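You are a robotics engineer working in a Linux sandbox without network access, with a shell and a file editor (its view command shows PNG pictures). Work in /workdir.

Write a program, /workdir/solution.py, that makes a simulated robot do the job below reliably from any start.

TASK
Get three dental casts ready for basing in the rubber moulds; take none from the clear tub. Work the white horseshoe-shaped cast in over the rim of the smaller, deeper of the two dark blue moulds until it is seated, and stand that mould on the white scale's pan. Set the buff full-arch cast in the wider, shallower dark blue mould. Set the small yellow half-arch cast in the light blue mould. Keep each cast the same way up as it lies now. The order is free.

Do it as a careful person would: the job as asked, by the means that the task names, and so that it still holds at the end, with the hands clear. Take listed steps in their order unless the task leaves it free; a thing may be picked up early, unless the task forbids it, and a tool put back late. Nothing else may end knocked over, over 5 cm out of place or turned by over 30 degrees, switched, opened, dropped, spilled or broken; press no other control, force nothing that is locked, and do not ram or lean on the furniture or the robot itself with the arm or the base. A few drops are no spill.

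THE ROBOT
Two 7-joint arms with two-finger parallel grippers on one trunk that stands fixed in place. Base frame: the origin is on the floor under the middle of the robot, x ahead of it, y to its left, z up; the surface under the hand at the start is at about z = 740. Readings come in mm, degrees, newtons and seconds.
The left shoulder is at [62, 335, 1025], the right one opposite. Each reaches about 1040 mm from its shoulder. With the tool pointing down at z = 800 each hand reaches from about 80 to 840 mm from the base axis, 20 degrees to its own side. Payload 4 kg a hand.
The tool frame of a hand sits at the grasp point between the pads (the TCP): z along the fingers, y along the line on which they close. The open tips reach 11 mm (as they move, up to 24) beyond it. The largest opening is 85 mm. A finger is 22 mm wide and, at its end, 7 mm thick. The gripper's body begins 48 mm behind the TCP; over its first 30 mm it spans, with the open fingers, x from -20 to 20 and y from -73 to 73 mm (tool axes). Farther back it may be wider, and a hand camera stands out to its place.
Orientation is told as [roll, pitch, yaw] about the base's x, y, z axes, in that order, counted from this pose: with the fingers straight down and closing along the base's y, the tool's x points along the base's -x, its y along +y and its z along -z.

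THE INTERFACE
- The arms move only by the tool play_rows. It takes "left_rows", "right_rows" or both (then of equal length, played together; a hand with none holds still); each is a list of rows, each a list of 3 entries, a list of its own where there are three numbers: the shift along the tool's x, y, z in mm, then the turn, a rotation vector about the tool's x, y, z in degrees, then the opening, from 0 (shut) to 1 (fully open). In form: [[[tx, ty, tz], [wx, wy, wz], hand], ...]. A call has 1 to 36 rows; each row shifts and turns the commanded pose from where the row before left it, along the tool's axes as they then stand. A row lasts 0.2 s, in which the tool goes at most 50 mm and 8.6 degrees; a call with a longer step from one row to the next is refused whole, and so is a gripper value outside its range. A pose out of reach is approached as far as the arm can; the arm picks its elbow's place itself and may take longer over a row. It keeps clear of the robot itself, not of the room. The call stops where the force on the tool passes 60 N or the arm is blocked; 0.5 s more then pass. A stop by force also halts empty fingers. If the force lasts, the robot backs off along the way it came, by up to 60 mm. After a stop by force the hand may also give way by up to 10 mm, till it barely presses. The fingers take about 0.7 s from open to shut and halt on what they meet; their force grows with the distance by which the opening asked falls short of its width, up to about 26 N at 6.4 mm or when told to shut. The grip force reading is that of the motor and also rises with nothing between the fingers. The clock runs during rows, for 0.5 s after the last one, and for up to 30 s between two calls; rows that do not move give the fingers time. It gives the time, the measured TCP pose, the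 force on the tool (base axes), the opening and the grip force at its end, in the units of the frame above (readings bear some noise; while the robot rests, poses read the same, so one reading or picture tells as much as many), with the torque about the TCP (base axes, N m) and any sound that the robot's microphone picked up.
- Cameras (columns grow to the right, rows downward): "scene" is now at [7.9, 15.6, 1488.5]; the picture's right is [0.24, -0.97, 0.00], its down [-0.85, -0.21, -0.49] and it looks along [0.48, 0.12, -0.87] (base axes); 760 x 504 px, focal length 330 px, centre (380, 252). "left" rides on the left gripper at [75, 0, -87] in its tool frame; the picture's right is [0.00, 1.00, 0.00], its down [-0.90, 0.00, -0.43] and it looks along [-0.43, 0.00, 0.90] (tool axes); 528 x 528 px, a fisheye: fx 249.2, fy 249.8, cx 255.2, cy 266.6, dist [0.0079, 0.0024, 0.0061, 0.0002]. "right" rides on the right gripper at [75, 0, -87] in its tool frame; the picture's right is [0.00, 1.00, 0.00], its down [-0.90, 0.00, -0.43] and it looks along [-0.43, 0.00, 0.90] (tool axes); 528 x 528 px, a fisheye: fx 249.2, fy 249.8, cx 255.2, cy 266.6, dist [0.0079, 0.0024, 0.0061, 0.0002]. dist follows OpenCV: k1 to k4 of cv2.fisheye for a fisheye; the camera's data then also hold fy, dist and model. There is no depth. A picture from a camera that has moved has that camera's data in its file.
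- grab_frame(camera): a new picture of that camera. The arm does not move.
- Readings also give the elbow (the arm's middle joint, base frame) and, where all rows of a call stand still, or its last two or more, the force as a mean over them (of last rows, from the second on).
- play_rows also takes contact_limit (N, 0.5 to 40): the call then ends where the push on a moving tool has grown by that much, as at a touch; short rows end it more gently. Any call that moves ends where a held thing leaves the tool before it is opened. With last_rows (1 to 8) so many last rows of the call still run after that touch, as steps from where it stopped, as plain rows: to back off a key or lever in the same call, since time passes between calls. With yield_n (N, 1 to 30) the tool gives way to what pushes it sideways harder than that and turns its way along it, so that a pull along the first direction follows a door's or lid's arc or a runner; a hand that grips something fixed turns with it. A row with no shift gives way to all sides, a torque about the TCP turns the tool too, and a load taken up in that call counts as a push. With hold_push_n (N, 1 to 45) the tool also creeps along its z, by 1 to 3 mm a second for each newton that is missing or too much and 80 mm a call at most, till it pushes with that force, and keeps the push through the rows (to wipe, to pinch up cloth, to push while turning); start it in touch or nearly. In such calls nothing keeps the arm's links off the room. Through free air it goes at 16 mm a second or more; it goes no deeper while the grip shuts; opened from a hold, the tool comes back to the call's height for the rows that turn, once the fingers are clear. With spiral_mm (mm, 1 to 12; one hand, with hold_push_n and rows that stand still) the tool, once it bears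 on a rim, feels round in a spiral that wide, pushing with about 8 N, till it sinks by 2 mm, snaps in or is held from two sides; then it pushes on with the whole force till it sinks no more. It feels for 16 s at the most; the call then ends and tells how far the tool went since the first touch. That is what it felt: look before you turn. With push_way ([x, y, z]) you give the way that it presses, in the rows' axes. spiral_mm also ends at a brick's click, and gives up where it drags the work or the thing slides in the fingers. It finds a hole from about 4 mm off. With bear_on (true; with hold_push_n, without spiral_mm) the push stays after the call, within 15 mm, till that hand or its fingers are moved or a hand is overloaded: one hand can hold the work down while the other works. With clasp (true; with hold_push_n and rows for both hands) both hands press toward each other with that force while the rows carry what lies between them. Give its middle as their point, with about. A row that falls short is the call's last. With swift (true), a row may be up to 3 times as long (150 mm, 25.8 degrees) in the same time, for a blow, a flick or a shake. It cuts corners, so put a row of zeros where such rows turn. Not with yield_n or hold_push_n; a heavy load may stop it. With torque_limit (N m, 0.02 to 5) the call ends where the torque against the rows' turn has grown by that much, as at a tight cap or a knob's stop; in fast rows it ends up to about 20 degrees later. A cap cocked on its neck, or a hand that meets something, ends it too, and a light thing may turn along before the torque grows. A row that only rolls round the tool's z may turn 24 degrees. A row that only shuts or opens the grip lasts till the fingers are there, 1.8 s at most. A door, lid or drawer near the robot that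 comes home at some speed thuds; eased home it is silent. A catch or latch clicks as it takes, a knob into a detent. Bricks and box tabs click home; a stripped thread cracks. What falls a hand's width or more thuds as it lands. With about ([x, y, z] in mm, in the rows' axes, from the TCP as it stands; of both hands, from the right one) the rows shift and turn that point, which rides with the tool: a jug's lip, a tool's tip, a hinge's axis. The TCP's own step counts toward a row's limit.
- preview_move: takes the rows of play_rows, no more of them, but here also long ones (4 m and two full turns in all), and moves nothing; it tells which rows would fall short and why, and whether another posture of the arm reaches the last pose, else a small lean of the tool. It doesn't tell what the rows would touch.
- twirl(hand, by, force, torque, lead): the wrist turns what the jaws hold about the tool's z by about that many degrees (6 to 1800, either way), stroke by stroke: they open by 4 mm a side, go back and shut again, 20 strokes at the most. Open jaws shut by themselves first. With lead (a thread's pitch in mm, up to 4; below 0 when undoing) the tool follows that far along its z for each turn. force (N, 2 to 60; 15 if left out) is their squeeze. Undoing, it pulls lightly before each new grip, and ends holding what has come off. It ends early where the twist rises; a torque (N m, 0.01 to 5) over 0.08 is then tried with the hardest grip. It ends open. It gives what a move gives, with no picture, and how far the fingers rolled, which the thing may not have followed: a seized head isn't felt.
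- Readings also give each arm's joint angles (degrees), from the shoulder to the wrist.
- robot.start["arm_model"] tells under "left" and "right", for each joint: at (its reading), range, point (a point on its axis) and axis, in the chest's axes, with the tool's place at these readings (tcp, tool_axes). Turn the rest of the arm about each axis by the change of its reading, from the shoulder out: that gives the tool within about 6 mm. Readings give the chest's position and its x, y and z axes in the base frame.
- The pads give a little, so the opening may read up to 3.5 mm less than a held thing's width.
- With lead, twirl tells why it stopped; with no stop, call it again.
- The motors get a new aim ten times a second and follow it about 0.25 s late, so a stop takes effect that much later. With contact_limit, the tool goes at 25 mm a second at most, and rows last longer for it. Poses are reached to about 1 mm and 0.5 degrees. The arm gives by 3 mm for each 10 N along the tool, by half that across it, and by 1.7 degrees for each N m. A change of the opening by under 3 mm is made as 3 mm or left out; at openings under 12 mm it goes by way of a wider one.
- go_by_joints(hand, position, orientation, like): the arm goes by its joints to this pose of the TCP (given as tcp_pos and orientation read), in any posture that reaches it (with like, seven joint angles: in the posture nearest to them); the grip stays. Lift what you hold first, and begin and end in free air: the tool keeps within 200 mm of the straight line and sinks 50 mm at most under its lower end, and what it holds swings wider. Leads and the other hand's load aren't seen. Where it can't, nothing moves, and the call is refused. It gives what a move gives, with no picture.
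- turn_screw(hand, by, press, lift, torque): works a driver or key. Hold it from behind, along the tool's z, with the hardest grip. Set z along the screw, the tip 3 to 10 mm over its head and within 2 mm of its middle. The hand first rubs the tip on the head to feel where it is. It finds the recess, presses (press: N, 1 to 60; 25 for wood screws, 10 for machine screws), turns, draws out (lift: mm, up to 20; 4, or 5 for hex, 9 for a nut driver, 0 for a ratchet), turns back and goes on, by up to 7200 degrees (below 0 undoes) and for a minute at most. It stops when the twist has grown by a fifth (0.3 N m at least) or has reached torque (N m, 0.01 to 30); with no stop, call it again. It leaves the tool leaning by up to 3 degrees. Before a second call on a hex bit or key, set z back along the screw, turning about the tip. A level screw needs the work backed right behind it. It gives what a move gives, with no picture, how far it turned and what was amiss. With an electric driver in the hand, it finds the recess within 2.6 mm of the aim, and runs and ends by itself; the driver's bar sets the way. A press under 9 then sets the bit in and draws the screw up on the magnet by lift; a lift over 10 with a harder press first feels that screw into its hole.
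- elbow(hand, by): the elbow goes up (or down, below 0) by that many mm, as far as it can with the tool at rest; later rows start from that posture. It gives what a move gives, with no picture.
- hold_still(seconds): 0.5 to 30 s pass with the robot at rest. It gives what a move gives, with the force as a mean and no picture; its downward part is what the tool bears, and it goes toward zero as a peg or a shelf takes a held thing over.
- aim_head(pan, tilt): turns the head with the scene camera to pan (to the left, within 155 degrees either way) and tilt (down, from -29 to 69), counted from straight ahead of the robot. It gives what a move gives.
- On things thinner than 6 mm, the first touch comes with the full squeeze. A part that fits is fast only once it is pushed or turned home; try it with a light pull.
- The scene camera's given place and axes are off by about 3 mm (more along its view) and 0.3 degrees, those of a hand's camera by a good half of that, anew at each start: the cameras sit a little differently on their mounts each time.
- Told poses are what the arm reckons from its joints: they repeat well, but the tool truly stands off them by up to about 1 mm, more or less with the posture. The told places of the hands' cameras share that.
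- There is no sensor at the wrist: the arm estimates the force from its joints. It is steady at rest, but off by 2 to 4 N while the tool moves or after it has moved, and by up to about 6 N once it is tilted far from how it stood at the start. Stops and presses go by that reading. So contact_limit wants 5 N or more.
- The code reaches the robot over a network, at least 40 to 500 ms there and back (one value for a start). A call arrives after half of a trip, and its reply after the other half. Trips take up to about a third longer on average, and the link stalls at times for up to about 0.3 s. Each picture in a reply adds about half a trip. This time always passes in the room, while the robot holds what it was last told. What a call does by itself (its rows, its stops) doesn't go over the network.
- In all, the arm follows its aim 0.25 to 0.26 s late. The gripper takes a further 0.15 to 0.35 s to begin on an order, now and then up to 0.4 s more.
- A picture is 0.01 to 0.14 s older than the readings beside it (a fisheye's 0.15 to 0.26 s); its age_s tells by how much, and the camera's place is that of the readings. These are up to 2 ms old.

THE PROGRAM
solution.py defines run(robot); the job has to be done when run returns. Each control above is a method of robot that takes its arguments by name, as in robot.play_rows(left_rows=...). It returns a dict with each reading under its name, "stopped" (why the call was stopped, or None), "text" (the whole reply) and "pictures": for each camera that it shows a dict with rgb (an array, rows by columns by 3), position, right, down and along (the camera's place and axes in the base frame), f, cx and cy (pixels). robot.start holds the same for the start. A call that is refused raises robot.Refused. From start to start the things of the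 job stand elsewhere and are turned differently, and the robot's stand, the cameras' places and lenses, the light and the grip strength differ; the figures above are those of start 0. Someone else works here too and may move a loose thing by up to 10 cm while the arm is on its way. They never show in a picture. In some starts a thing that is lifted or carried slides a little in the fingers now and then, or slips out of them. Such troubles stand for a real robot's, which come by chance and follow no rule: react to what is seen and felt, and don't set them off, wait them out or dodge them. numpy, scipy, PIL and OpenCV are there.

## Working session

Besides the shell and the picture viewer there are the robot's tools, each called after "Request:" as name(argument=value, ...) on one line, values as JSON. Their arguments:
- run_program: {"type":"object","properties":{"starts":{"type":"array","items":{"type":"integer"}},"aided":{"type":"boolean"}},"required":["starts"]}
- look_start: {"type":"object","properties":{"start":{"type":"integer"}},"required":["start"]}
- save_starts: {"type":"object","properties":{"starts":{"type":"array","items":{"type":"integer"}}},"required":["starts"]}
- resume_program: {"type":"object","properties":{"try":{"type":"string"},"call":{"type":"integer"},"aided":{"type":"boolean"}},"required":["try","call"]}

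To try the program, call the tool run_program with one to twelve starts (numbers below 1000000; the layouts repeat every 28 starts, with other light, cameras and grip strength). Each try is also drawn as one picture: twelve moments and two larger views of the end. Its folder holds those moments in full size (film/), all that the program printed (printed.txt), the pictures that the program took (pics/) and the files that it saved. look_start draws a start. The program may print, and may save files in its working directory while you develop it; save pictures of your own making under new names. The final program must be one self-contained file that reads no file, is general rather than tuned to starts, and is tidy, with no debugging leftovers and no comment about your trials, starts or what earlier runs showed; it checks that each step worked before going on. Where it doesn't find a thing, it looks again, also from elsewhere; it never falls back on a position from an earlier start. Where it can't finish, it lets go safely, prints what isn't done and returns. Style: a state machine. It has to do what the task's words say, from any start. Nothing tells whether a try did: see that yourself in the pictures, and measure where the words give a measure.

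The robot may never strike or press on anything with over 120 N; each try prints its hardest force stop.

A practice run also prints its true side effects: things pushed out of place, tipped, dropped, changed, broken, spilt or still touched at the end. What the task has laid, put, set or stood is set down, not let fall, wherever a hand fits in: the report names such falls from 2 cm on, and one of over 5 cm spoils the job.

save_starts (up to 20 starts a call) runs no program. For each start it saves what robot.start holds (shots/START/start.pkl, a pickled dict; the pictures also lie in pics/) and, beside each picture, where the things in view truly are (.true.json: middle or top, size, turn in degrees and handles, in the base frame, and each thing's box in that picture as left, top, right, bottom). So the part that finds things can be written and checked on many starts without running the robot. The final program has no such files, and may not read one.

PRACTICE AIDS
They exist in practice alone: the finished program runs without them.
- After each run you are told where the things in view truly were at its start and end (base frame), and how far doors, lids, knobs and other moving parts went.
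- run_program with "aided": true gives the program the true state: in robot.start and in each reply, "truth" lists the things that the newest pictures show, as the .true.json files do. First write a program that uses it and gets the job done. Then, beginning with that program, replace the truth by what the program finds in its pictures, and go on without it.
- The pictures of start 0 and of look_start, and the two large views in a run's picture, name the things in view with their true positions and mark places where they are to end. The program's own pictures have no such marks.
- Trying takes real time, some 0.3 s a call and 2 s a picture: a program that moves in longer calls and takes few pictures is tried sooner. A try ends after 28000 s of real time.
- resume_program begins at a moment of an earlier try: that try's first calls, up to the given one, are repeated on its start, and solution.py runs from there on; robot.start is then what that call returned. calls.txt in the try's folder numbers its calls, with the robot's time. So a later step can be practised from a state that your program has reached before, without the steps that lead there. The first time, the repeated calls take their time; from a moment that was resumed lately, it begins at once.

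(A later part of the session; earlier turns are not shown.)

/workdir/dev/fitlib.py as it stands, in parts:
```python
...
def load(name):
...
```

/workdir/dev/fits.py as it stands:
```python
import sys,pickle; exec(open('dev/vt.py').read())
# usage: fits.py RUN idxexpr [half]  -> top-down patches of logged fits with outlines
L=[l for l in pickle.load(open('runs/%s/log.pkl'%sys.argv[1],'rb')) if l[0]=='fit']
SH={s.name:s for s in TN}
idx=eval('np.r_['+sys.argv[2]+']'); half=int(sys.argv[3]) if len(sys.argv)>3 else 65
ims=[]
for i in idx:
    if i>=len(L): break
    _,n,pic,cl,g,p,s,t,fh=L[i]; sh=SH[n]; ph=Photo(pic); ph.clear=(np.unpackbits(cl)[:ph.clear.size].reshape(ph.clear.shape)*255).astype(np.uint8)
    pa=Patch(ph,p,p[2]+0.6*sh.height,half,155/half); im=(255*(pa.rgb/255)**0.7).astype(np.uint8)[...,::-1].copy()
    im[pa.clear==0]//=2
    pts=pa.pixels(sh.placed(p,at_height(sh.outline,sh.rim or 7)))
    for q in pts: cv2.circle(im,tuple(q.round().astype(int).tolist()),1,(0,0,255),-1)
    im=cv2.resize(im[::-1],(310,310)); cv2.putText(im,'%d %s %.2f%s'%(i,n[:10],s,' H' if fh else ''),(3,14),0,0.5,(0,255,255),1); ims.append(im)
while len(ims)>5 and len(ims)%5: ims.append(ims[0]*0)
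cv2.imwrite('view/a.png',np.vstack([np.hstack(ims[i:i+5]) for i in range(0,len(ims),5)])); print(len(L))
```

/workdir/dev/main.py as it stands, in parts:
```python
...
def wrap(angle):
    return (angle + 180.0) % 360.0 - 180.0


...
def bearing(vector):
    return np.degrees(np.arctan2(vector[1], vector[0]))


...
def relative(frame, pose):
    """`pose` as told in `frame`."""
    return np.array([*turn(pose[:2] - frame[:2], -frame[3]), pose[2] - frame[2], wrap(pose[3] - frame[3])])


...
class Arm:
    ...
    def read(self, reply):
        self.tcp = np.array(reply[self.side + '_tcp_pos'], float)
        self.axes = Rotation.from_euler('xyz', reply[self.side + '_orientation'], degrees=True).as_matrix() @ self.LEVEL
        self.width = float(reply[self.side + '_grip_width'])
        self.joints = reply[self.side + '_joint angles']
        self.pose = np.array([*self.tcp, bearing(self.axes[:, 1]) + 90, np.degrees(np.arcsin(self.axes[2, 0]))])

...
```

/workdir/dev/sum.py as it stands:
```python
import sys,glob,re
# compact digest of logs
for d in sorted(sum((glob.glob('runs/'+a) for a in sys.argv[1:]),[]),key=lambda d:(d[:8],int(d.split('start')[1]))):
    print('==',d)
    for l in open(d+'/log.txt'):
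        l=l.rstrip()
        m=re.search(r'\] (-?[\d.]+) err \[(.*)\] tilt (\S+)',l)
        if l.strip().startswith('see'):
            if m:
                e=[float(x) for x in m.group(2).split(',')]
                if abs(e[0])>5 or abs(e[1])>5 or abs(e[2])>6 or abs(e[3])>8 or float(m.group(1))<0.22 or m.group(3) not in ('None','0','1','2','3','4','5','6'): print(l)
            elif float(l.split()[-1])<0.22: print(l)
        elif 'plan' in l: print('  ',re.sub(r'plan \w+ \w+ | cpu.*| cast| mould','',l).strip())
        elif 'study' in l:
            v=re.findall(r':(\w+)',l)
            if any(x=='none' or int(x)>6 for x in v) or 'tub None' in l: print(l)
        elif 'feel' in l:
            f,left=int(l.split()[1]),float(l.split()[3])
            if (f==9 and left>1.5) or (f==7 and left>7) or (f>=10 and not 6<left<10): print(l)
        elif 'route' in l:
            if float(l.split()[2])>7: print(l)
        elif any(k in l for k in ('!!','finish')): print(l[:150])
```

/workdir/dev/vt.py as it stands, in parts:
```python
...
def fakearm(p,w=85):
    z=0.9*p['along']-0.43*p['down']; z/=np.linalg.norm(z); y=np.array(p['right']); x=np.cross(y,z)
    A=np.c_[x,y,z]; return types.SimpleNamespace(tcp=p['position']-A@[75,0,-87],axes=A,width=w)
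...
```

Request:
run_program(starts=[13,15,17,24,26,1], aided=true)

```text
start 13: the program ran to its end; ended at 277 s after 164 calls; force stops 0; side effects: none; picture: runs/011_start13/film.png
truly, at the start (base frame, mm): white lower cast middle [452.0, 88.0, 752.0], turned 156.0 degrees; medium base former middle [576.0, 98.0, 754.0], turned 154.0 degrees; kitchen scale pan top [558.0, -200.0, 758.0], turned -90.0 degrees; buff upper cast middle [841.0, 88.0, 754.0], turned -97.0 degrees; large base former middle [801.0, -11.0, 750.0], turned 9.0 degrees; numbered yellow part cast middle [363.0, 323.0, 751.0], turned 29.0 degrees; small base former middle [626.0, -39.0, 756.0], turned -95.0 degrees; kitchen scale middle [540.0, -200.0, 749.0], turned -90.0 degrees; kitchen scale tare button middle [454.0, -255.0, 759.0], slid to -0.0 (shut 0.0, open 2.0); hollow printed model middle [406.0, 393.0, 754.0], turned -90.0 degrees; yellow cast scrap middle [595.0, 424.0, 778.0], turned -130.0 degrees; yellow cast scrap middle [578.0, 445.0, 774.0], turned -121.0 degrees; white cast scrap middle [542.0, 456.0, 767.0], turned -66.0 degrees; blue impression tray middle [601.0, 471.0, 782.0], turned 139.0 degrees; yellow upper cast middle [585.0, 433.0, 757.0], turned 33.0 degrees; buff cast scrap middle [574.0, 467.0, 765.0], turned -144.0 degrees
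truly, at the end (base frame, mm): white lower cast middle [556.0, -199.0, 773.0], turned 88.0 degrees; medium base former middle [558.0, -199.0, 772.0], turned 91.0 degrees; kitchen scale pan top [558.0, -200.0, 758.0], turned -90.0 degrees; buff upper cast middle [799.0, -6.0, 758.0], turned -162.0 degrees; large base former middle [801.0, -11.0, 750.0], turned 9.0 degrees; numbered yellow part cast middle [435.0, 319.0, 751.0], turned 10.0 degrees; small base former middle [626.0, -39.0, 756.0], turned -95.0 degrees; hollow printed model middle [406.0, 393.0, 754.0], turned -90.0 degrees; printed arch model middle [438.0, 512.0, 751.0], turned -90.0 degrees; white cast scrap middle [542.0, 456.0, 767.0], turned -66.0 degrees; collet ring middle [438.0, 644.0, 753.0], turned to 0.0 degrees (shut 0.0, open 60.0); handpiece middle [434.0, 648.0, 753.0], turned 53.0 degrees; yellow cast scrap middle [572.0, 494.0, 772.0], turned -146.0 degrees; yellow cast scrap middle [578.0, 445.0, 774.0], turned -121.0 degrees; yellow cast scrap middle [591.0, 494.0, 784.0], turned -157.0 degrees; blue impression tray middle [601.0, 471.0, 782.0], turned 139.0 degrees
truly, parts that move: kitchen scale tare button slides from 0 (shut) to 2 (open) mm: -0 at the start, -0 to -0 on the way, -0 at the end; collet ring turns from 0 (shut) to 60 (open) degrees: 0 at the start, 0 to 0 on the way, 0 at the end
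Not done: the yellow cast is not set in place on the light blue mould.

start 15: the program ran to its end; ended at 632 s after 311 calls; force stops 0; side effects: none; picture: runs/011_start15/film.png
truly, at the start (base frame, mm): white lower cast middle [650.0, 181.0, 752.0], turned -20.0 degrees; medium base former middle [368.0, 219.0, 754.0], turned 45.0 degrees; kitchen scale pan top [558.0, -150.0, 758.0], turned -90.0 degrees; buff upper cast middle [824.0, 161.0, 754.0], turned 80.0 degrees; large base former middle [538.0, 57.0, 750.0], turned 70.0 degrees; numbered yellow part cast middle [549.0, 258.0, 751.0], turned 97.0 degrees; small base former middle [395.0, 77.0, 756.0], turned -71.0 degrees; yellow cast scrap middle [595.0, 474.0, 778.0], turned -130.0 degrees; yellow cast scrap middle [578.0, 495.0, 774.0], turned -121.0 degrees; white cast scrap middle [542.0, 506.0, 767.0], turned -66.0 degrees; hollow printed model middle [406.0, 443.0, 754.0], turned -90.0 degrees; blue impression tray middle [601.0, 521.0, 782.0], turned 139.0 degrees; yellow upper cast middle [585.0, 483.0, 757.0], turned 33.0 degrees; buff cast scrap middle [574.0, 517.0, 765.0], turned -144.0 degrees; yellow cast scrap middle [591.0, 544.0, 784.0], turned -157.0 degrees; clear tub middle [604.0, 515.0, 774.0], turned -148.0 degrees
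truly, at the end (base frame, mm): white lower cast middle [521.0, 220.0, 752.0], turned -63.0 degrees; medium base former middle [372.0, 212.0, 754.0], turned 35.0 degrees; kitchen scale pan top [558.0, -150.0, 758.0], turned -90.0 degrees; buff upper cast middle [531.0, 57.0, 758.0], turned 101.0 degrees; large base former middle [538.0, 57.0, 750.0], turned 70.0 degrees; numbered yellow part cast middle [396.0, 76.0, 755.0], turned 0.0 degrees; small base former middle [397.0, 76.0, 756.0], turned -70.0 degrees; hollow printed model middle [406.0, 443.0, 754.0], turned -90.0 degrees; printed arch model middle [438.0, 562.0, 751.0], turned -90.0 degrees; white cast scrap middle [542.0, 506.0, 767.0], turned -66.0 degrees; yellow cast scrap middle [578.0, 495.0, 774.0], turned -121.0 degrees; yellow cast scrap middle [572.0, 544.0, 772.0], turned -146.0 degrees; blue impression tray middle [601.0, 521.0, 782.0], turned 139.0 degrees; yellow cast scrap middle [595.0, 474.0, 778.0], turned -130.0 degrees; yellow cast scrap middle [591.0, 544.0, 784.0], turned -157.0 degrees; collet ring middle [438.0, 694.0, 753.0], turned to 0.0 degrees (shut 0.0, open 60.0)
truly, parts that move: kitchen scale tare button slides from 0 (shut) to 2 (open) mm: -0 at the start, -0 to -0 on the way, -0 at the end; collet ring turns from 0 (shut) to 60 (open) degrees: 0 at the start, 0 to 0 on the way, 0 at the end
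Setback: the white cast does not sit well in the hand
Setback: the white cast does not sit well in the hand
Setback: the white cast does not sit well in the hand
Setback: the white cast does not sit well in the hand
Setback: the white cast does not sit well in the hand
Setback: the white cast does not sit well in the hand
Not done: the white cast is not set in place on the deep mould.
Not done: the deep mould is not set in place on the scale.

start 17: the program ran to its end; ended at 219 s after 106 calls; force stops 0; side effects: none; picture: runs/011_start17/film.png
truly, at the start (base frame, mm): white lower cast middle [490.0, 195.0, 752.0], turned 147.0 degrees; medium base former middle [637.0, 135.0, 754.0], turned 174.0 degrees; kitchen scale pan top [608.0, -200.0, 758.0], turned -90.0 degrees; buff upper cast middle [760.0, 290.0, 754.0], turned -55.0 degrees; large base former middle [796.0, -65.0, 750.0], turned -112.0 degrees; numbered yellow part cast middle [461.0, 333.0, 751.0], turned -111.0 degrees; small base former middle [602.0, -33.0, 756.0], turned 29.0 degrees; hollow printed model middle [456.0, 393.0, 754.0], turned -90.0 degrees; kitchen scale tare button middle [504.0, -255.0, 759.0], slid to -0.0 (shut 0.0, open 2.0); white cast scrap middle [592.0, 456.0, 767.0], turned -66.0 degrees; yellow cast scrap middle [645.0, 424.0, 778.0], turned -130.0 degrees; yellow cast scrap middle [628.0, 445.0, 774.0], turned -121.0 degrees; kitchen scale middle [590.0, -200.0, 749.0], turned -90.0 degrees; blue impression tray middle [651.0, 471.0, 782.0], turned 139.0 degrees; printed arch model middle [488.0, 512.0, 751.0], turned -90.0 degrees; yellow cast scrap middle [641.0, 494.0, 784.0], turned -157.0 degrees
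truly, at the end (base frame, mm): white lower cast middle [606.0, -201.0, 773.0], turned 104.0 degrees; medium base former middle [608.0, -201.0, 772.0], turned 106.0 degrees; kitchen scale pan top [608.0, -200.0, 758.0], turned -90.0 degrees; buff upper cast middle [801.0, -65.0, 758.0], turned -114.0 degrees; large base former middle [796.0, -65.0, 750.0], turned -112.0 degrees; numbered yellow part cast middle [595.0, -34.0, 755.0], turned 103.0 degrees; small base former middle [602.0, -32.0, 756.0], turned 29.0 degrees; hollow printed model middle [456.0, 393.0, 754.0], turned -90.0 degrees; printed arch model middle [488.0, 512.0, 751.0], turned -90.0 degrees; collet ring middle [488.0, 644.0, 753.0], turned to 0.0 degrees (shut 0.0, open 60.0); handpiece middle [484.0, 648.0, 753.0], turned 53.0 degrees; white cast scrap middle [592.0, 456.0, 767.0], turned -66.0 degrees; kitchen scale tare button middle [504.0, -255.0, 759.0], slid to -0.0 (shut 0.0, open 2.0); yellow cast scrap middle [622.0, 494.0, 772.0], turned -146.0 degrees; yellow cast scrap middle [628.0, 445.0, 774.0], turned -121.0 degrees; yellow cast scrap middle [641.0, 494.0, 784.0], turned -157.0 degrees
truly, parts that move: kitchen scale tare button slides from 0 (shut) to 2 (open) mm: -0 at the start, -0 to -0 on the way, -0 at the end; collet ring turns from 0 (shut) to 60 (open) degrees: 0 at the start, 0 to 0 on the way, 0 at the end
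Done: the three casts are in their moulds, and the deep mould stands on the scale.

start 24: the program ran to its end; ended at 311 s after 177 calls; force stops 0; side effects: none; picture: runs/011_start24/film.png
truly, at the start (base frame, mm): white lower cast middle [427.0, 234.0, 752.0], turned -109.0 degrees; medium base former middle [743.0, 133.0, 754.0], turned -167.0 degrees; kitchen scale pan top [658.0, -200.0, 758.0], turned -90.0 degrees; buff upper cast middle [856.0, 389.0, 754.0], turned -74.0 degrees; large base former middle [565.0, -36.0, 750.0], turned -20.0 degrees; numbered yellow part cast middle [598.0, 155.0, 751.0], turned 160.0 degrees; small base former middle [448.0, -145.0, 756.0], turned 7.0 degrees; kitchen scale middle [640.0, -200.0, 749.0], turned -90.0 degrees; kitchen scale tare button middle [554.0, -255.0, 759.0], slid to -0.0 (shut 0.0, open 2.0); hollow printed model middle [506.0, 393.0, 754.0], turned -90.0 degrees; white cast scrap middle [642.0, 456.0, 767.0], turned -66.0 degrees; yellow cast scrap middle [695.0, 424.0, 778.0], turned -130.0 degrees; yellow cast scrap middle [677.0, 446.0, 774.0], turned -121.0 degrees; printed arch model middle [538.0, 512.0, 751.0], turned -90.0 degrees; yellow upper cast middle [685.0, 433.0, 757.0], turned 33.0 degrees; blue impression tray middle [701.0, 472.0, 782.0], turned 139.0 degrees
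truly, at the end (base frame, mm): white lower cast middle [427.0, 234.0, 752.0], turned -109.0 degrees; medium base former middle [760.0, 139.0, 754.0], turned -157.0 degrees; kitchen scale pan top [658.0, -200.0, 758.0], turned -90.0 degrees; buff upper cast middle [568.0, -32.0, 758.0], turned 168.0 degrees; large base former middle [565.0, -36.0, 750.0], turned -20.0 degrees; numbered yellow part cast middle [446.0, -144.0, 755.0], turned 78.0 degrees; small base former middle [448.0, -144.0, 756.0], turned 6.0 degrees; hollow printed model middle [506.0, 393.0, 754.0], turned -90.0 degrees; printed arch model middle [538.0, 512.0, 751.0], turned -90.0 degrees; handpiece middle [534.0, 648.0, 753.0], turned 53.0 degrees; collet ring middle [538.0, 644.0, 753.0], turned to 0.0 degrees (shut 0.0, open 60.0); white cast scrap middle [642.0, 456.0, 767.0], turned -66.0 degrees; kitchen scale tare button middle [554.0, -255.0, 759.0], slid to -0.0 (shut 0.0, open 2.0); yellow cast scrap middle [672.0, 494.0, 772.0], turned -146.0 degrees; yellow cast scrap middle [677.0, 446.0, 774.0], turned -121.0 degrees; buff cast scrap middle [673.0, 467.0, 765.0], turned -144.0 degrees
truly, parts that move: kitchen scale tare button slides from 0 (shut) to 2 (open) mm: -0 at the start, -0 to -0 on the way, -0 at the end; collet ring turns from 0 (shut) to 60 (open) degrees: 0 at the start, 0 to 0 on the way, 0 at the end
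Not done: the white cast is not set in place on the deep mould.
Not done: the deep mould is not set in place on the scale.

start 26: the program ran to its end; ended at 642 s after 276 calls; force stops 0; side effects: none; picture: runs/011_start26/film.png
truly, at the start (base frame, mm): white lower cast middle [644.0, 186.0, 752.0], turned 169.0 degrees; medium base former middle [475.0, 164.0, 754.0], turned -80.0 degrees; kitchen scale pan top [658.0, -250.0, 758.0], turned -90.0 degrees; buff upper cast middle [873.0, 323.0, 754.0], turned 129.0 degrees; large base former middle [882.0, -115.0, 750.0], turned 58.0 degrees; numbered yellow part cast middle [621.0, 88.0, 751.0], turned 22.0 degrees; small base former middle [485.0, -59.0, 756.0], turned -123.0 degrees; hollow printed model middle [506.0, 343.0, 754.0], turned -90.0 degrees; yellow cast scrap middle [695.0, 374.0, 778.0], turned -130.0 degrees; white cast scrap middle [642.0, 406.0, 767.0], turned -66.0 degrees; yellow cast scrap middle [678.0, 395.0, 774.0], turned -121.0 degrees; blue impression tray middle [701.0, 421.0, 782.0], turned 139.0 degrees; yellow upper cast middle [685.0, 383.0, 757.0], turned 33.0 degrees; kitchen scale tare button middle [554.0, -305.0, 759.0], slid to -0.0 (shut 0.0, open 2.0); buff cast scrap middle [673.0, 417.0, 765.0], turned -144.0 degrees; clear tub middle [704.0, 415.0, 774.0], turned -148.0 degrees
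truly, at the end (base frame, mm): white lower cast middle [658.0, -249.0, 773.0], turned 90.0 degrees; medium base former middle [659.0, -249.0, 772.0], turned 89.0 degrees; kitchen scale pan top [658.0, -250.0, 758.0], turned -90.0 degrees; buff upper cast middle [949.0, 425.0, 754.0], turned -136.0 degrees; large base former middle [882.0, -115.0, 750.0], turned 58.0 degrees; numbered yellow part cast middle [486.0, -62.0, 755.0], turned -53.0 degrees; small base former middle [486.0, -61.0, 756.0], turned -122.0 degrees; printed arch model middle [538.0, 462.0, 751.0], turned -90.0 degrees; hollow printed model middle [506.0, 343.0, 754.0], turned -90.0 degrees; handpiece middle [534.0, 598.0, 753.0], turned 53.0 degrees; collet ring middle [538.0, 594.0, 753.0], turned to 0.0 degrees (shut 0.0, open 60.0); kitchen scale tare button middle [554.0, -305.0, 759.0], slid to -0.0 (shut 0.0, open 2.0); premolar denture tooth middle [573.0, 633.0, 743.0], turned -40.0 degrees; pink wax rod middle [578.0, 628.0, 742.0], turned -141.0 degrees; white cast scrap middle [638.0, 406.0, 767.0], turned -67.0 degrees; yellow cast scrap middle [669.0, 443.0, 772.0], turned -148.0 degrees
truly, parts that move: kitchen scale tare button slides from 0 (shut) to 2 (open) mm: -0 at the start, -0 to -0 on the way, -0 at the end; collet ring turns from 0 (shut) to 60 (open) degrees: 0 at the start, 0 to 0 on the way, 0 at the end; dust mask box lid turns from 0 (shut) to 110 (open) degrees: -0 at the start, -0 to -0 on the way, -0 at the end; face mask box lid turns from 0 (shut) to 110 (open) degrees: -0 at the start, -0 to -0 on the way, -0 at the end
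Setback: the left arm was stopped: stopped in row 5 (left hand): the held thing left the tool; the commanded pose is now the measured one
Setback: the left arm fell short of its goal
Setback: the left arm fell short of its goal
Setback: the left arm fell short of its goal
Setback: the left arm fell short of its goal
Setback: the left arm fell short of its goal
Setback: the left arm fell short of its goal
Not done: the buff cast is not set in place on the wide mould.

start 1: the program ran to its end; ended at 261 s after 120 calls; force stops 0; side effects: none; picture: runs/011_start1/film.png
truly, at the start (base frame, mm): white lower cast middle [775.0, 327.0, 752.0], turned -1.0 degrees; medium base former middle [643.0, 156.0, 754.0], turned -92.0 degrees; kitchen scale pan top [658.0, -200.0, 758.0], turned -90.0 degrees; buff upper cast middle [527.0, 286.0, 754.0], turned 151.0 degrees; large base former middle [707.0, 24.0, 750.0], turned -103.0 degrees; numbered yellow part cast middle [492.0, 79.0, 751.0], turned -46.0 degrees; small base former middle [559.0, -14.0, 756.0], turned 179.0 degrees; hollow printed model middle [506.0, 393.0, 754.0], turned -90.0 degrees; kitchen scale tare button middle [554.0, -255.0, 759.0], slid to -0.0 (shut 0.0, open 2.0); kitchen scale middle [640.0, -200.0, 749.0], turned -90.0 degrees; printed arch model middle [538.0, 512.0, 751.0], turned -90.0 degrees; white cast scrap middle [642.0, 456.0, 767.0], turned -66.0 degrees; yellow cast scrap middle [678.0, 445.0, 774.0], turned -121.0 degrees; yellow cast scrap middle [695.0, 424.0, 778.0], turned -130.0 degrees; blue impression tray middle [701.0, 471.0, 782.0], turned 139.0 degrees; buff cast scrap middle [674.0, 467.0, 765.0], turned -144.0 degrees
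truly, at the end (base frame, mm): white lower cast middle [662.0, -200.0, 773.0], turned -61.0 degrees; medium base former middle [659.0, -201.0, 772.0], turned -60.0 degrees; kitchen scale pan top [658.0, -200.0, 758.0], turned -90.0 degrees; buff upper cast middle [714.0, 23.0, 758.0], turned 88.0 degrees; large base former middle [707.0, 24.0, 750.0], turned -103.0 degrees; numbered yellow part cast middle [564.0, -18.0, 755.0], turned -108.0 degrees; small base former middle [559.0, -16.0, 756.0], turned 179.0 degrees; hollow printed model middle [506.0, 393.0, 754.0], turned -90.0 degrees; printed arch model middle [538.0, 512.0, 751.0], turned -90.0 degrees; handpiece middle [534.0, 648.0, 753.0], turned 53.0 degrees; collet ring middle [538.0, 644.0, 753.0], turned to 0.0 degrees (shut 0.0, open 60.0); white cast scrap middle [642.0, 456.0, 767.0], turned -66.0 degrees; kitchen scale tare button middle [554.0, -255.0, 759.0], slid to -0.0 (shut 0.0, open 2.0); yellow cast scrap middle [672.0, 494.0, 772.0], turned -146.0 degrees; buff cast scrap middle [674.0, 467.0, 765.0], turned -144.0 degrees; yellow cast scrap middle [678.0, 445.0, 774.0], turned -121.0 degrees
truly, parts that move: kitchen scale tare button slides from 0 (shut) to 2 (open) mm: -0 at the start, -0 to -0 on the way, -0 at the end; collet ring turns from 0 (shut) to 60 (open) degrees: 0 at the start, 0 to 0 on the way, 0 at the end
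Done: the three casts are in their moulds, and the deep mould stands on the scale.
```

```bash
cd /workdir && python3 dev/sum.py '011*' | cut -c1-170
```

```text
== runs/011_start1
   yellow: left tilt 0 dir 0 cost 0.6 -> light blue [565.0, -11.0, 744.0, -112.0]
   buff: left tilt 10 dir 5 cost 1.0 -> wide [712.0, 24.0, 744.0, 87.0]
   white: left tilt 10 dir 90 cost 9.2 -> None [540.0, 100.0, 740.0, -120.0]
   white: left tilt 0 dir 0 cost 1.4 -> deep [646.0, 156.0, 743.0, -92.0]
    see 73 white cast HAND [565.7, 159.4, 782.1, -93.3] 0.21 err [-1.3, 0.4, -1.9, -1.3] tilt 0
   deep: left tilt 25 dir 90 cost 2.1 -> scale [659.0, -199.0, 758.0, -60.0]
finish 120 t 261
== runs/011_start13
   yellow: left tilt 10 dir 0 cost 4.2 -> light blue [627.0, -33.0, 744.0, -26.0]
   yellow: left tilt 10 dir 0 cost 4.7 -> light blue [627.0, -33.0, 744.0, -26.0]
   yellow: left tilt 10 dir 0 cost 5.4 -> light blue [627.0, -33.0, 744.0, -26.0]
   yellow: left tilt 10 dir 0 cost 4.6 -> light blue [627.0, -33.0, 744.0, -26.0]
   yellow: left tilt 10 dir 0 cost 3.4 -> light blue [627.0, -33.0, 744.0, -26.0]
   yellow: left tilt 10 dir 0 cost 3.7 -> light blue [627.0, -33.0, 744.0, -26.0]
   yellow: left tilt 0 dir 0 cost 3.1 -> light blue [627.0, -33.0, 744.0, -26.0]
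   yellow: left tilt 10 dir 0 cost 2.1 -> light blue [627.0, -33.0, 744.0, -26.0]
   buff: left tilt 30 dir 5 cost 53.7 -> wide [804.0, -4.0, 744.0, -160.0]
    route clash 7.86 via [625.6, 206.7, 878.6, -37.5, 14.9] goal [829.7, 94.0, 819.3, -0.2, 30.0]
    route clash 8.34 via [808.7, 59.3, 819.0, -32.8, 30.1] goal [789.0, 23.9, 819.3, -65.2, 30.0]
   white: left tilt 0 dir 0 cost 1.4 -> deep [577.0, 99.0, 743.0, 154.0]
   deep: right tilt 0 dir 90 cost 0.5 -> scale [561.0, -200.0, 758.0, 89.0]
finish 164 t 277
== runs/011_start15
   yellow: left tilt 0 dir 0 cost 0.7 -> light blue [393.0, 81.0, 744.0, -1.0]
   buff: left tilt 25 dir 22 cost 36.0 -> wide [530.0, 56.0, 744.0, 101.0]
    route clash 7.71 via [604.5, 117.6, 889.6, -40.6, 12.6] goal [817.6, 155.9, 819.6, 370.8, 25.0]
    route clash 7.71 via [703.2, -39.7, 864.2, 22.4, 25.0] goal [483.9, 22.6, 819.6, 392.5, 25.0]
   white: left tilt 0 dir 90 cost 9.9 -> None [520.0, 220.0, 740.0, -60.0]
   white: right tilt 10 dir 0 cost 2.9 -> deep [367.0, 221.0, 743.0, 43.0]
    see 74 white cast HAND [405.8, 165.4, 789.1, 24.1] 0.14 err [-15.2, 3.4, 5.1, -19.9] tilt 1
  !! Setback('the white cast does not sit well in the hand')
    feel 7 left 13.08 F [-0.9, 0.8, 0.4] w 60.5 touch
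   white: right tilt 10 dir 0 cost 2.9 -> deep [367.0, 221.0, 743.0, 43.0]
    see 103 white cast HAND [412.1, 174.6, 783.3, 13.6] 0.13 err [-9.9, 11.6, -0.7, -30.4] tilt 0
  !! Setback('the white cast does not sit well in the hand')
    feel 7 left 13.18 F [-0.3, 1.3, 0.0] w 60.5 touch
   white: right tilt 10 dir 0 cost 2.9 -> deep [368.0, 222.0, 743.0, 46.0]
    see 132 white cast HAND [418.0, 163.1, 780.7, 41.6] 0.16 err [-7.0, -1.9, -3.3, -4.4] tilt 1
  !! Setback('the white cast does not sit well in the hand')
    feel 7 left 12.78 F [-0.4, 0.2, 1.6] w 60.8 touch
   white: right tilt 10 dir 0 cost 2.9 -> deep [367.0, 221.0, 743.0, 44.0]
    see 161 white cast HAND [418.9, 164.7, 784.7, 9.4] 0.13 err [-3.1, 0.7, 1.7, -34.6] tilt 0
  !! Setback('the white cast does not sit well in the hand')
    feel 7 left 12.88 F [-1.3, 1.0, 0.5] w 60.5 touch
   white: right tilt 10 dir 0 cost 2.9 -> deep [367.0, 221.0, 743.0, 45.0]
    see 190 white cast HAND [416.4, 163.7, 782.3, 40.4] 0.16 err [-6.6, -2.3, -2.7, -5.6] tilt 0
  !! Setback('the white cast does not sit well in the hand')
    feel 7 left 11.38 F [-0.4, 1.3, 1.2] w 60.8 touch
   white: right tilt 10 dir 0 cost 2.9 -> deep [367.0, 221.0, 743.0, 46.0]
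    see 219 white cast HAND [417.5, 162.6, 780.7, 41.2] 0.17 err [-6.5, -2.4, -4.3, -4.8] tilt 0
  !! Setback('the white cast does not sit well in the hand')
    feel 7 left 11.98 F [0.2, 0.0, 1.7] w 60.8 touch
   white: right tilt 10 dir 0 cost 2.9 -> deep [367.0, 221.0, 743.0, 45.0]
   deep: right tilt 0 dir 90 cost 0.5 -> scale [559.0, -146.0, 758.0, 91.0]
   deep: right tilt 0 dir 90 cost 0.5 -> scale [559.0, -146.0, 758.0, 91.0]
finish 311 t 632
== runs/011_start17
   yellow: left tilt 0 dir 0 cost 3.6 -> light blue [598.0, -36.0, 744.0, 98.0]
   buff: left tilt 25 dir 5 cost 4.0 -> wide [803.0, -64.0, 744.0, -112.0]
    see 44 buff cast HAND [803.2, -64.2, 771.9, -111.9] 0.62 err [1.2, -0.2, -6.1, 1.1] tilt 0
   white: left tilt 0 dir 0 cost 1.4 -> deep [638.0, 131.0, 743.0, 175.0]
   deep: right tilt 18 dir 90 cost 1.8 -> scale [606.0, -200.0, 758.0, 105.0]
finish 106 t 219
== runs/011_start24
   yellow: left tilt 0 dir 0 cost 0.6 -> light blue [445.0, -146.0, 744.0, 75.0]
   buff: left tilt 25 dir 5 cost 56.3 -> wide [567.0, -32.0, 744.0, 170.0]
    route clash 40.0 via [643.8, 120.9, 889.6, 5.5, 12.4] goal [843.5, 389.5, 819.6, 23.4, 25.0]
    route clash 40.0 via [706.8, 208.6, 819.4, -36.3, 25.0] goal [570.5, 29.6, 819.6, 265.2, 25.0]
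   deep: left tilt 10 dir 90 cost 7.7 -> None [540.0, 120.0, 740.0, -150.0]
   deep: left tilt 10 dir 90 cost 7.7 -> None [540.0, 120.0, 740.0, -150.0]
   deep: left tilt 25 dir 90 cost 2.1 -> scale [658.0, -199.0, 758.0, 121.0]
   deep: left tilt 25 dir 90 cost 2.1 -> scale [658.0, -199.0, 758.0, 121.0]
finish 177 t 311
== runs/011_start26
   yellow: left tilt 0 dir 0 cost 0.6 -> light blue [487.0, -52.0, 744.0, -53.0]
  !! Setback('the left arm was stopped: stopped in row 5 (left hand): the held thing left the tool; the commanded pose is now the measured one')
   yellow: left tilt 0 dir 0 cost 0.6 -> light blue [488.0, -53.0, 744.0, -53.0]
   buff: left tilt 45 dir 5 cost 8.9 -> wide [877.0, -112.0, 744.0, 58.0]
    see 68 buff cast  [890.0, 342.5, 740.0, -108.0] 0.15 err [-4.0, -9.5, 0.0, 106.0] tilt 0
   buff: left tilt 45 dir 84 cost 18.1 -> wide [882.0, -111.0, 744.0, 148.0]
    route clash 40.0 via [753.3, 395.7, 855.1, 2.5, 0.0] goal [888.9, 354.4, 810.1, 320.8, 45.0]
  !! Setback('the left arm fell short of its goal')
    route clash 40.0 via [612.9, 413.6, 949.8, -6.3, 21.9] goal [340.0, 470.0, 1000.0, 26.5, 0.0]
   buff: left tilt 45 dir 84 cost 11.6 -> wide [879.0, -111.0, 744.0, 148.0]
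  !! Setback('the left arm fell short of its goal')
    route clash 40.0 via [620.6, 416.3, 949.7, -0.8, 21.8] goal [340.0, 470.0, 1000.0, 26.5, 0.0]
   buff: left tilt 45 dir 84 cost 16.6 -> wide [880.0, -110.0, 744.0, 147.0]
  !! Setback('the left arm fell short of its goal')
    route clash 40.0 via [626.2, 422.0, 949.8, 8.7, 21.8] goal [340.0, 470.0, 1000.0, 26.5, 0.0]
   buff: left tilt 45 dir 84 cost 19.4 -> wide [883.0, -111.0, 744.0, 147.0]
  !! Setback('the left arm fell short of its goal')
    route clash 40.0 via [631.1, 427.7, 950.1, 11.6, 21.7] goal [340.0, 470.0, 1000.0, 26.5, 0.0]
   buff: left tilt 40 dir 60 cost 56.1 -> None [680.0, 60.0, 740.0, -120.0]
    route clash 41.53 via [636.8, 438.0, 940.1, 6.4, 20.1] goal [932.1, 405.9, 810.3, -13.5, 40.0]
  !! Setback('the left arm fell short of its goal')
    route clash 41.53 via [636.4, 438.8, 941.4, 6.7, 20.1] goal [340.0, 470.0, 1000.0, 26.5, 0.0]
   buff: left tilt 40 dir 60 cost 54.6 -> None [680.0, -20.0, 740.0, -120.0]
    route clash 40.0 via [636.0, 438.5, 939.6, 6.5, 20.2] goal [931.7, 406.4, 810.3, -13.5, 40.0]
    route clash 40.0 via [929.7, 406.0, 805.2, -13.0, 39.6] goal [930.9, 405.4, 810.3, -13.1, 40.0]
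   buff: left tilt 45 dir 22 cost 58.0 -> wide [880.0, -115.0, 744.0, -132.0]
    route clash 48.7 via [935.4, 419.0, 830.6, -18.1, 42.2] goal [939.9, 433.0, 817.5, -23.4, 45.0]
  !! Setback('the left arm fell short of its goal')
    route clash 89.74 via [640.8, 452.7, 942.9, 1.6, 22.5] goal [340.0, 470.0, 1000.0, 26.5, 0.0]
   buff: left tilt 40 dir 60 cost 57.2 -> None [640.0, -60.0, 740.0, -120.0]
   white: left tilt 0 dir 0 cost 1.4 -> deep [477.0, 163.0, 743.0, -79.0]
   deep: right tilt 0 dir 90 cost 0.5 -> scale [660.0, -248.0, 758.0, 90.0]
finish 276 t 642
```

```bash
cd /workdir && sed -n 3,24p runs/011_start13/log.txt | cut -c1-150; echo ...; sed -n '/plan white\|plan deep/,$p' runs/011_start24/log.txt | head -24 | cut -c1-150; echo ...; sed -n '/plan buff/,$p' runs/011_start26/log.txt | head -24 | cut -c1-150; grep -h shut runs/011*/log.txt | awk '{printf "%s ", $2}'
```

```text
    plan yellow cast yellow cast: left tilt 10 dir 0 cost 4.2 -> light blue mould [627.0, -33.0, 744.0, -26.0] cpu 0.0
approach 17 t 38
    see 20 yellow cast  [362.0, 323.3, 740.0, 28.5] 0.58 err [-1.0, 0.3, 0.0, -0.5] tilt 0
grasp 20 t 53 w 52.4 j [5, 27, -6, 126, 18, 35, -146]
    feel 9 left 0.02 F [-0.6, -0.7, 0.7] w 52.4 
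    shut 20.9 29.5
approach 25 t 62
    see 28 yellow cast  [369.5, 328.1, 740.0, 13.1] 0.6 err [-1.5, 1.1, 0.0, 0.1] tilt 0
    plan yellow cast yellow cast: left tilt 10 dir 0 cost 4.7 -> light blue mould [627.0, -33.0, 744.0, -26.0] cpu 0.0
    see 31 yellow cast  [369.5, 328.1, 740.0, 13.1] 0.58 err [-1.5, 1.1, 0.0, 0.1] tilt 0
grasp 31 t 68 w 52.4 j [3, 27, -8, 127, 24, 33, -135]
    feel 9 left -0.18 F [-0.6, 1.3, 0.0] w 52.4 
    shut 20.5 29.0
approach 36 t 76
    see 39 yellow cast  [377.8, 331.0, 740.0, -2.6] 0.61 err [-1.2, 1.0, 0.0, -0.6] tilt 0
    plan yellow cast yellow cast: left tilt 10 dir 0 cost 5.4 -> light blue mould [627.0, -33.0, 744.0, -26.0] cpu 0.0
    see 42 yellow cast  [378.3, 331.0, 740.0, -2.6] 0.6 err [-0.7, 1.0, 0.0, -0.6] tilt 0
grasp 42 t 82 w 52.1 j [1, 26, -10, 128, 29, 30, -125]
    feel 9 left -0.08 F [-0.1, 0.6, 1.0] w 52.1 
    shut 17.9 29.0
approach 47 t 92
    see 50 yellow cast  [388.7, 332.8, 740.0, -24.8] 0.6 err [-1.3, 1.8, 0.0, -0.8] tilt 0
...
    plan white cast deep mould: left tilt 10 dir 90 cost 7.7 -> None [540.0, 120.0, 740.0, -150.0] cpu 1.0
approach 49 t 100
    see 52 deep mould  [741.0, 132.9, 740.0, -166.0] 0.68 err [-2.0, -0.1, 0.0, 1.0] tilt 0
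grasp 52 t 107 w 85.2 j [11, 63, -20, 49, 27, 63, -45]
    feel 9 left -0.52 F [0.6, 1.0, -0.7] w 85.2 
    shut 37.9 32.8
approach 57 t 118
    see 60 deep mould  [743.9, 133.9, 740.0, -165.3] 0.7 err [-1.1, 0.9, 0.0, 0.7] tilt 0
grasp 60 t 120 w 85.2 j [12, 63, -19, 49, 26, 63, -44]
    feel 9 left 0.08 F [2.1, 1.1, 0.5] w 85.2 
    shut 37.7 34.4
approach 65 t 131
    see 68 deep mould  [744.4, 133.8, 740.0, -164.9] 0.7 err [-0.6, 0.8, 0.0, 0.1] tilt 0
grasp 68 t 134 w 85.2 j [11, 64, -20, 48, 26, 64, -45]
    feel 9 left -0.92 F [1.2, 0.3, -1.0] w 85.2 
    shut 37.7 36.3
approach 73 t 144
    see 76 deep mould  [745.6, 134.2, 740.0, -164.9] 0.7 err [-0.4, 0.2, 0.0, 0.1] tilt 0
grasp 76 t 146 w 85.2 j [12, 63, -19, 48, 25, 64, -44]
    feel 9 left 0.08 F [0.7, 0.9, -0.4] w 85.2 
    shut 37.7 35.1
approach 81 t 157
    see 84 deep mould  [745.9, 134.5, 740.0, -164.9] 0.7 err [-1.1, 0.5, 0.0, 0.1] tilt 0
grasp 84 t 159 w 84.7 j [12, 64, -20, 47, 26, 65, -45]
...
    plan buff cast buff cast: left tilt 45 dir 5 cost 8.9 -> wide mould [877.0, -112.0, 744.0, 58.0] cpu 0.4
approach 57 t 136
    see 60 buff cast  [873.4, 322.3, 740.0, 129.4] 0.52 err [0.4, -0.7, 0.0, 0.4] tilt 0
grasp 60 t 146 w 75.8 j [25, 71, 32, 47, 15, 44, -74]
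    feel 9 left 0.29 F [-2.7, 1.1, 1.2] w 75.8 
    shut 0.0 29.6
approach 65 t 157
    see 68 buff cast  [890.0, 342.5, 740.0, -108.0] 0.15 err [-4.0, -9.5, 0.0, 106.0] tilt 0
    see 68 buff cast  [894.8, 350.6, 740.0, 146.8] 0.53 err [0.8, -1.4, 0.0, 0.8] tilt 0
    plan buff cast buff cast: left tilt 45 dir 84 cost 18.1 -> wide mould [882.0, -111.0, 744.0, 148.0] cpu 0.4
    route clash 40.0 via [753.3, 395.7, 855.1, 2.5, 0.0] goal [888.9, 354.4, 810.1, 320.8, 45.0]
    see 71 buff cast  [894.2, 351.9, 740.0, 147.0] 0.5 err [0.2, -0.1, 0.0, 1.0] tilt 0
grasp 71 t 169 w 72.5 j [-26, 76, -41, 45, 2, 39, 61]
    feel 9 left 0.17 F [0.3, -0.9, 1.7] w 72.5 
    shut 10.7 32.6
  !! Setback('the left arm fell short of its goal')
recover 76 t 180 w 72.2 j [-26, 77, -40, 44, 2, 39, 61]
survey 77 t 182
    route clash 40.0 via [612.9, 413.6, 949.8, -6.3, 21.9] goal [340.0, 470.0, 1000.0, 26.5, 0.0]
    study whit:1 buff:1 yell:4 deep:3 wide:4 ligh:3 scal:3 tub [712.0, 422.0]
    plan buff cast buff cast: left tilt 45 dir 84 cost 11.6 -> wide mould [879.0, -111.0, 744.0, 148.0] cpu 0.4
approach 93 t 215
    see 96 buff cast  [911.2, 359.9, 740.0, 157.9] 0.51 err [-0.8, -0.1, 0.0, 0.9] tilt 0
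grasp 96 t 230 w 72.2 j [-24, 74, -38, 48, 3, 31, 50]
32.7 54.0 30.3 61.2 74.4 20.9 20.5 17.9 18.6 20.1 17.9 20.1 53.6 60.8 74.5 32.8 50.0 32.0 60.5 60.5 60.8 60.5 60.8 60.8 40.0 39.6 40.3 40.0 40.0 40.0 40.3 32.4 54.3 61.2 74.4 32.9 54.5 37.9 37.7 37.7 37.7 37.7 37.9 37.9 37.7 37.7 37.7 37.9 37.7 37.9 37.7 32.9 32.6 0.0 10.7 6.7 0.0 0.0 12.9 60.7 74.4 
```

```bash
cd /workdir && grep -n "see" runs/011_start15/log.txt | awk '{print NR-1, $0}' | grep "white cast HAND" | head -4 | cut -c1-150; grep "see" runs/011_start1/log.txt | awk '{print NR-1, $0}' | grep "white cast HAND" | cut -c1-150; python3 dev/fits.py 011_start15 15,16,17,18,20 75; cp view/a.png view/b.png; python3 dev/fits.py 011_start1 15,17,18,20,22 75;  python3 -c "
import cv2,numpy as np; cv2.imwrite('view/a.png',np.vstack([cv2.imread('view/b.png'),cv2.imread('view/a.png')]))"
```

```text
15 44:    see 58 white cast HAND [516.2, 216.2, 784.5, -59.2] 0.3 err [-0.8, -2.8, 0.5, 2.8] tilt 0
18 55:    see 74 white cast HAND [405.8, 165.4, 789.1, 24.1] 0.14 err [-15.2, 3.4, 5.1, -19.9] tilt 1
20 68:    see 103 white cast HAND [412.1, 174.6, 783.3, 13.6] 0.13 err [-9.9, 11.6, -0.7, -30.4] tilt 0
22 81:    see 132 white cast HAND [418.0, 163.1, 780.7, 41.6] 0.16 err [-7.0, -1.9, -3.3, -4.4] tilt 1
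15     see 58 white cast HAND [536.7, 102.1, 784.1, -118.3] 0.27 err [-0.3, 0.1, 0.1, -0.3] tilt 1
18     see 73 white cast HAND [565.7, 159.4, 782.1, -93.3] 0.21 err [-1.3, 0.4, -1.9, -1.3] tilt 0
20     see 75 white cast HAND [647.1, 156.2, 776.3, -90.8] 0.32 err [0.1, 0.2, -0.7, 0.2] tilt 0
38
28
```

View /workdir/view/a.png

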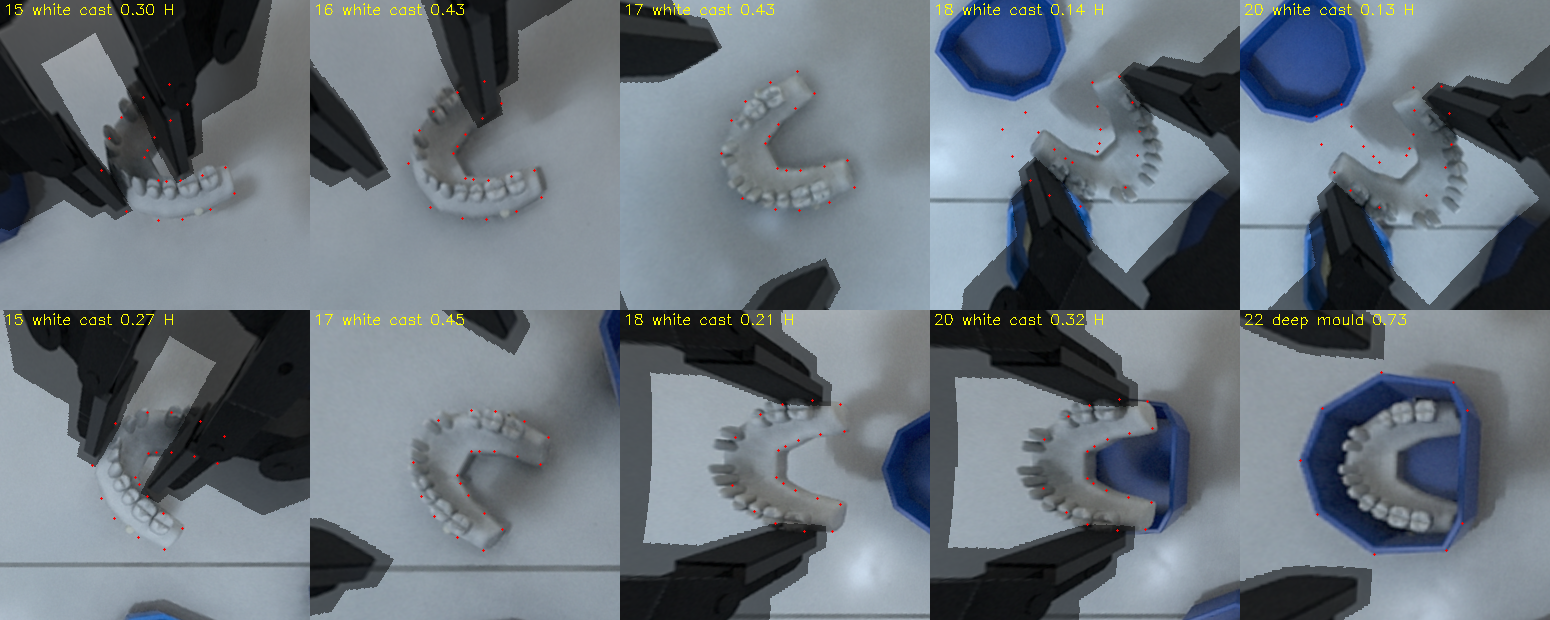

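```bash
cd /workdir && cat > dev/t7.py <<'E'
import sys,pickle,re; exec(open('dev/vt.py').read())
for run in sys.argv[1:]:
  L=[l for l in pickle.load(open(run+'/log.pkl','rb')) if l[0]=='fit']
  tl=[l.split()[-1] for l in open(run+'/log.txt') if l.strip().startswith('see')]
  prev=None; out=[]
  for l,ti in zip(L,tl):
    if not l[8] or l[7] is None: continue
    a=fakearm(l[2]); hand=np.array([*a.tcp,bearing(a.axes[:,1])+90])
    t=relative(hand,l[7]); g=relative(hand,l[4])
    if prev is None or prev[0]!=l[1] or prev[2]==2: prev=[l[1],g,0]; out.append('\n  '+l[1][:6])
    prev[2]+=1
    e=t-prev[1]; e[3]=wrap(e[3]); out.append('%s t%s'%(e.round().astype(int).tolist(),ti))
  print(run,*out)
E
python3 dev/t7.py runs/010_start{0,2} runs/011_start{1,13,17,24,26}
```

```text
runs/010_start0 
  yellow [1, 0, 0, 2] t0 [0, -1, -1, 2] t0 
  buff c [1, 0, -2, -1] t0 [0, 0, -2, -1] t0 
  white  [2, 0, -1, 1] t0 [2, 0, 0, 1] t0 
  deep m [-2, 0, -1, 0] t1
runs/010_start2 
  yellow [0, 0, -3, 1] t5 [-1, -1, -3, 1] t5 
  buff c [1, -1, -3, -2] t3 [1, -1, -3, -2] t3 
  white  [3, 0, -1, 0] t0 [2, 0, -1, 0] t0 
  deep m [4, 0, 9, -1] t3
runs/011_start1 
  yellow [-1, 0, -1, 0] t0 [-2, 0, 0, 0] t0 
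  buff c [-2, -1, -1, -3] t1 [-1, -2, -1, -3] t0 
  white  [0, -4, -2, 2] t1 [-16, -17, -5, -90] t0 
  white  [1, 0, 1, 2] t0 
  deep m [1, -1, -1, -1] t0
runs/011_start13 
  buff c [2, 1, -1, -3] t0 [2, 1, 0, -4] t1 
  white  [-1, 1, -1, 1] t0 [-1, 1, -1, 1] t0 
  deep m [-3, 0, -1, 0] t0
runs/011_start17 
  yellow [-3, 0, -2, 2] t2 [-3, 0, -2, 2] t3 
  buff c [-2, 1, -1, -1] t0 [-2, 1, 0, 0] t0 
  white  [0, 0, -1, 0] t1 [-1, 0, 0, 0] t0 
  deep m [-1, 0, -1, 0] t0
runs/011_start24 
  yellow [-1, 0, 0, -2] t0 [-1, 0, 0, -2] t0 
  buff c [3, 1, -4, -8] t2 [3, 1, -4, -8] t2
runs/011_start26 
  yellow [0, 0, 0, -1] t1 [0, -1, 0, -1] t1 
  white  [-1, 0, -1, 0] t0 [-1, 0, -1, 0] t0 
  deep m [-1, 0, -1, 0] t0
```

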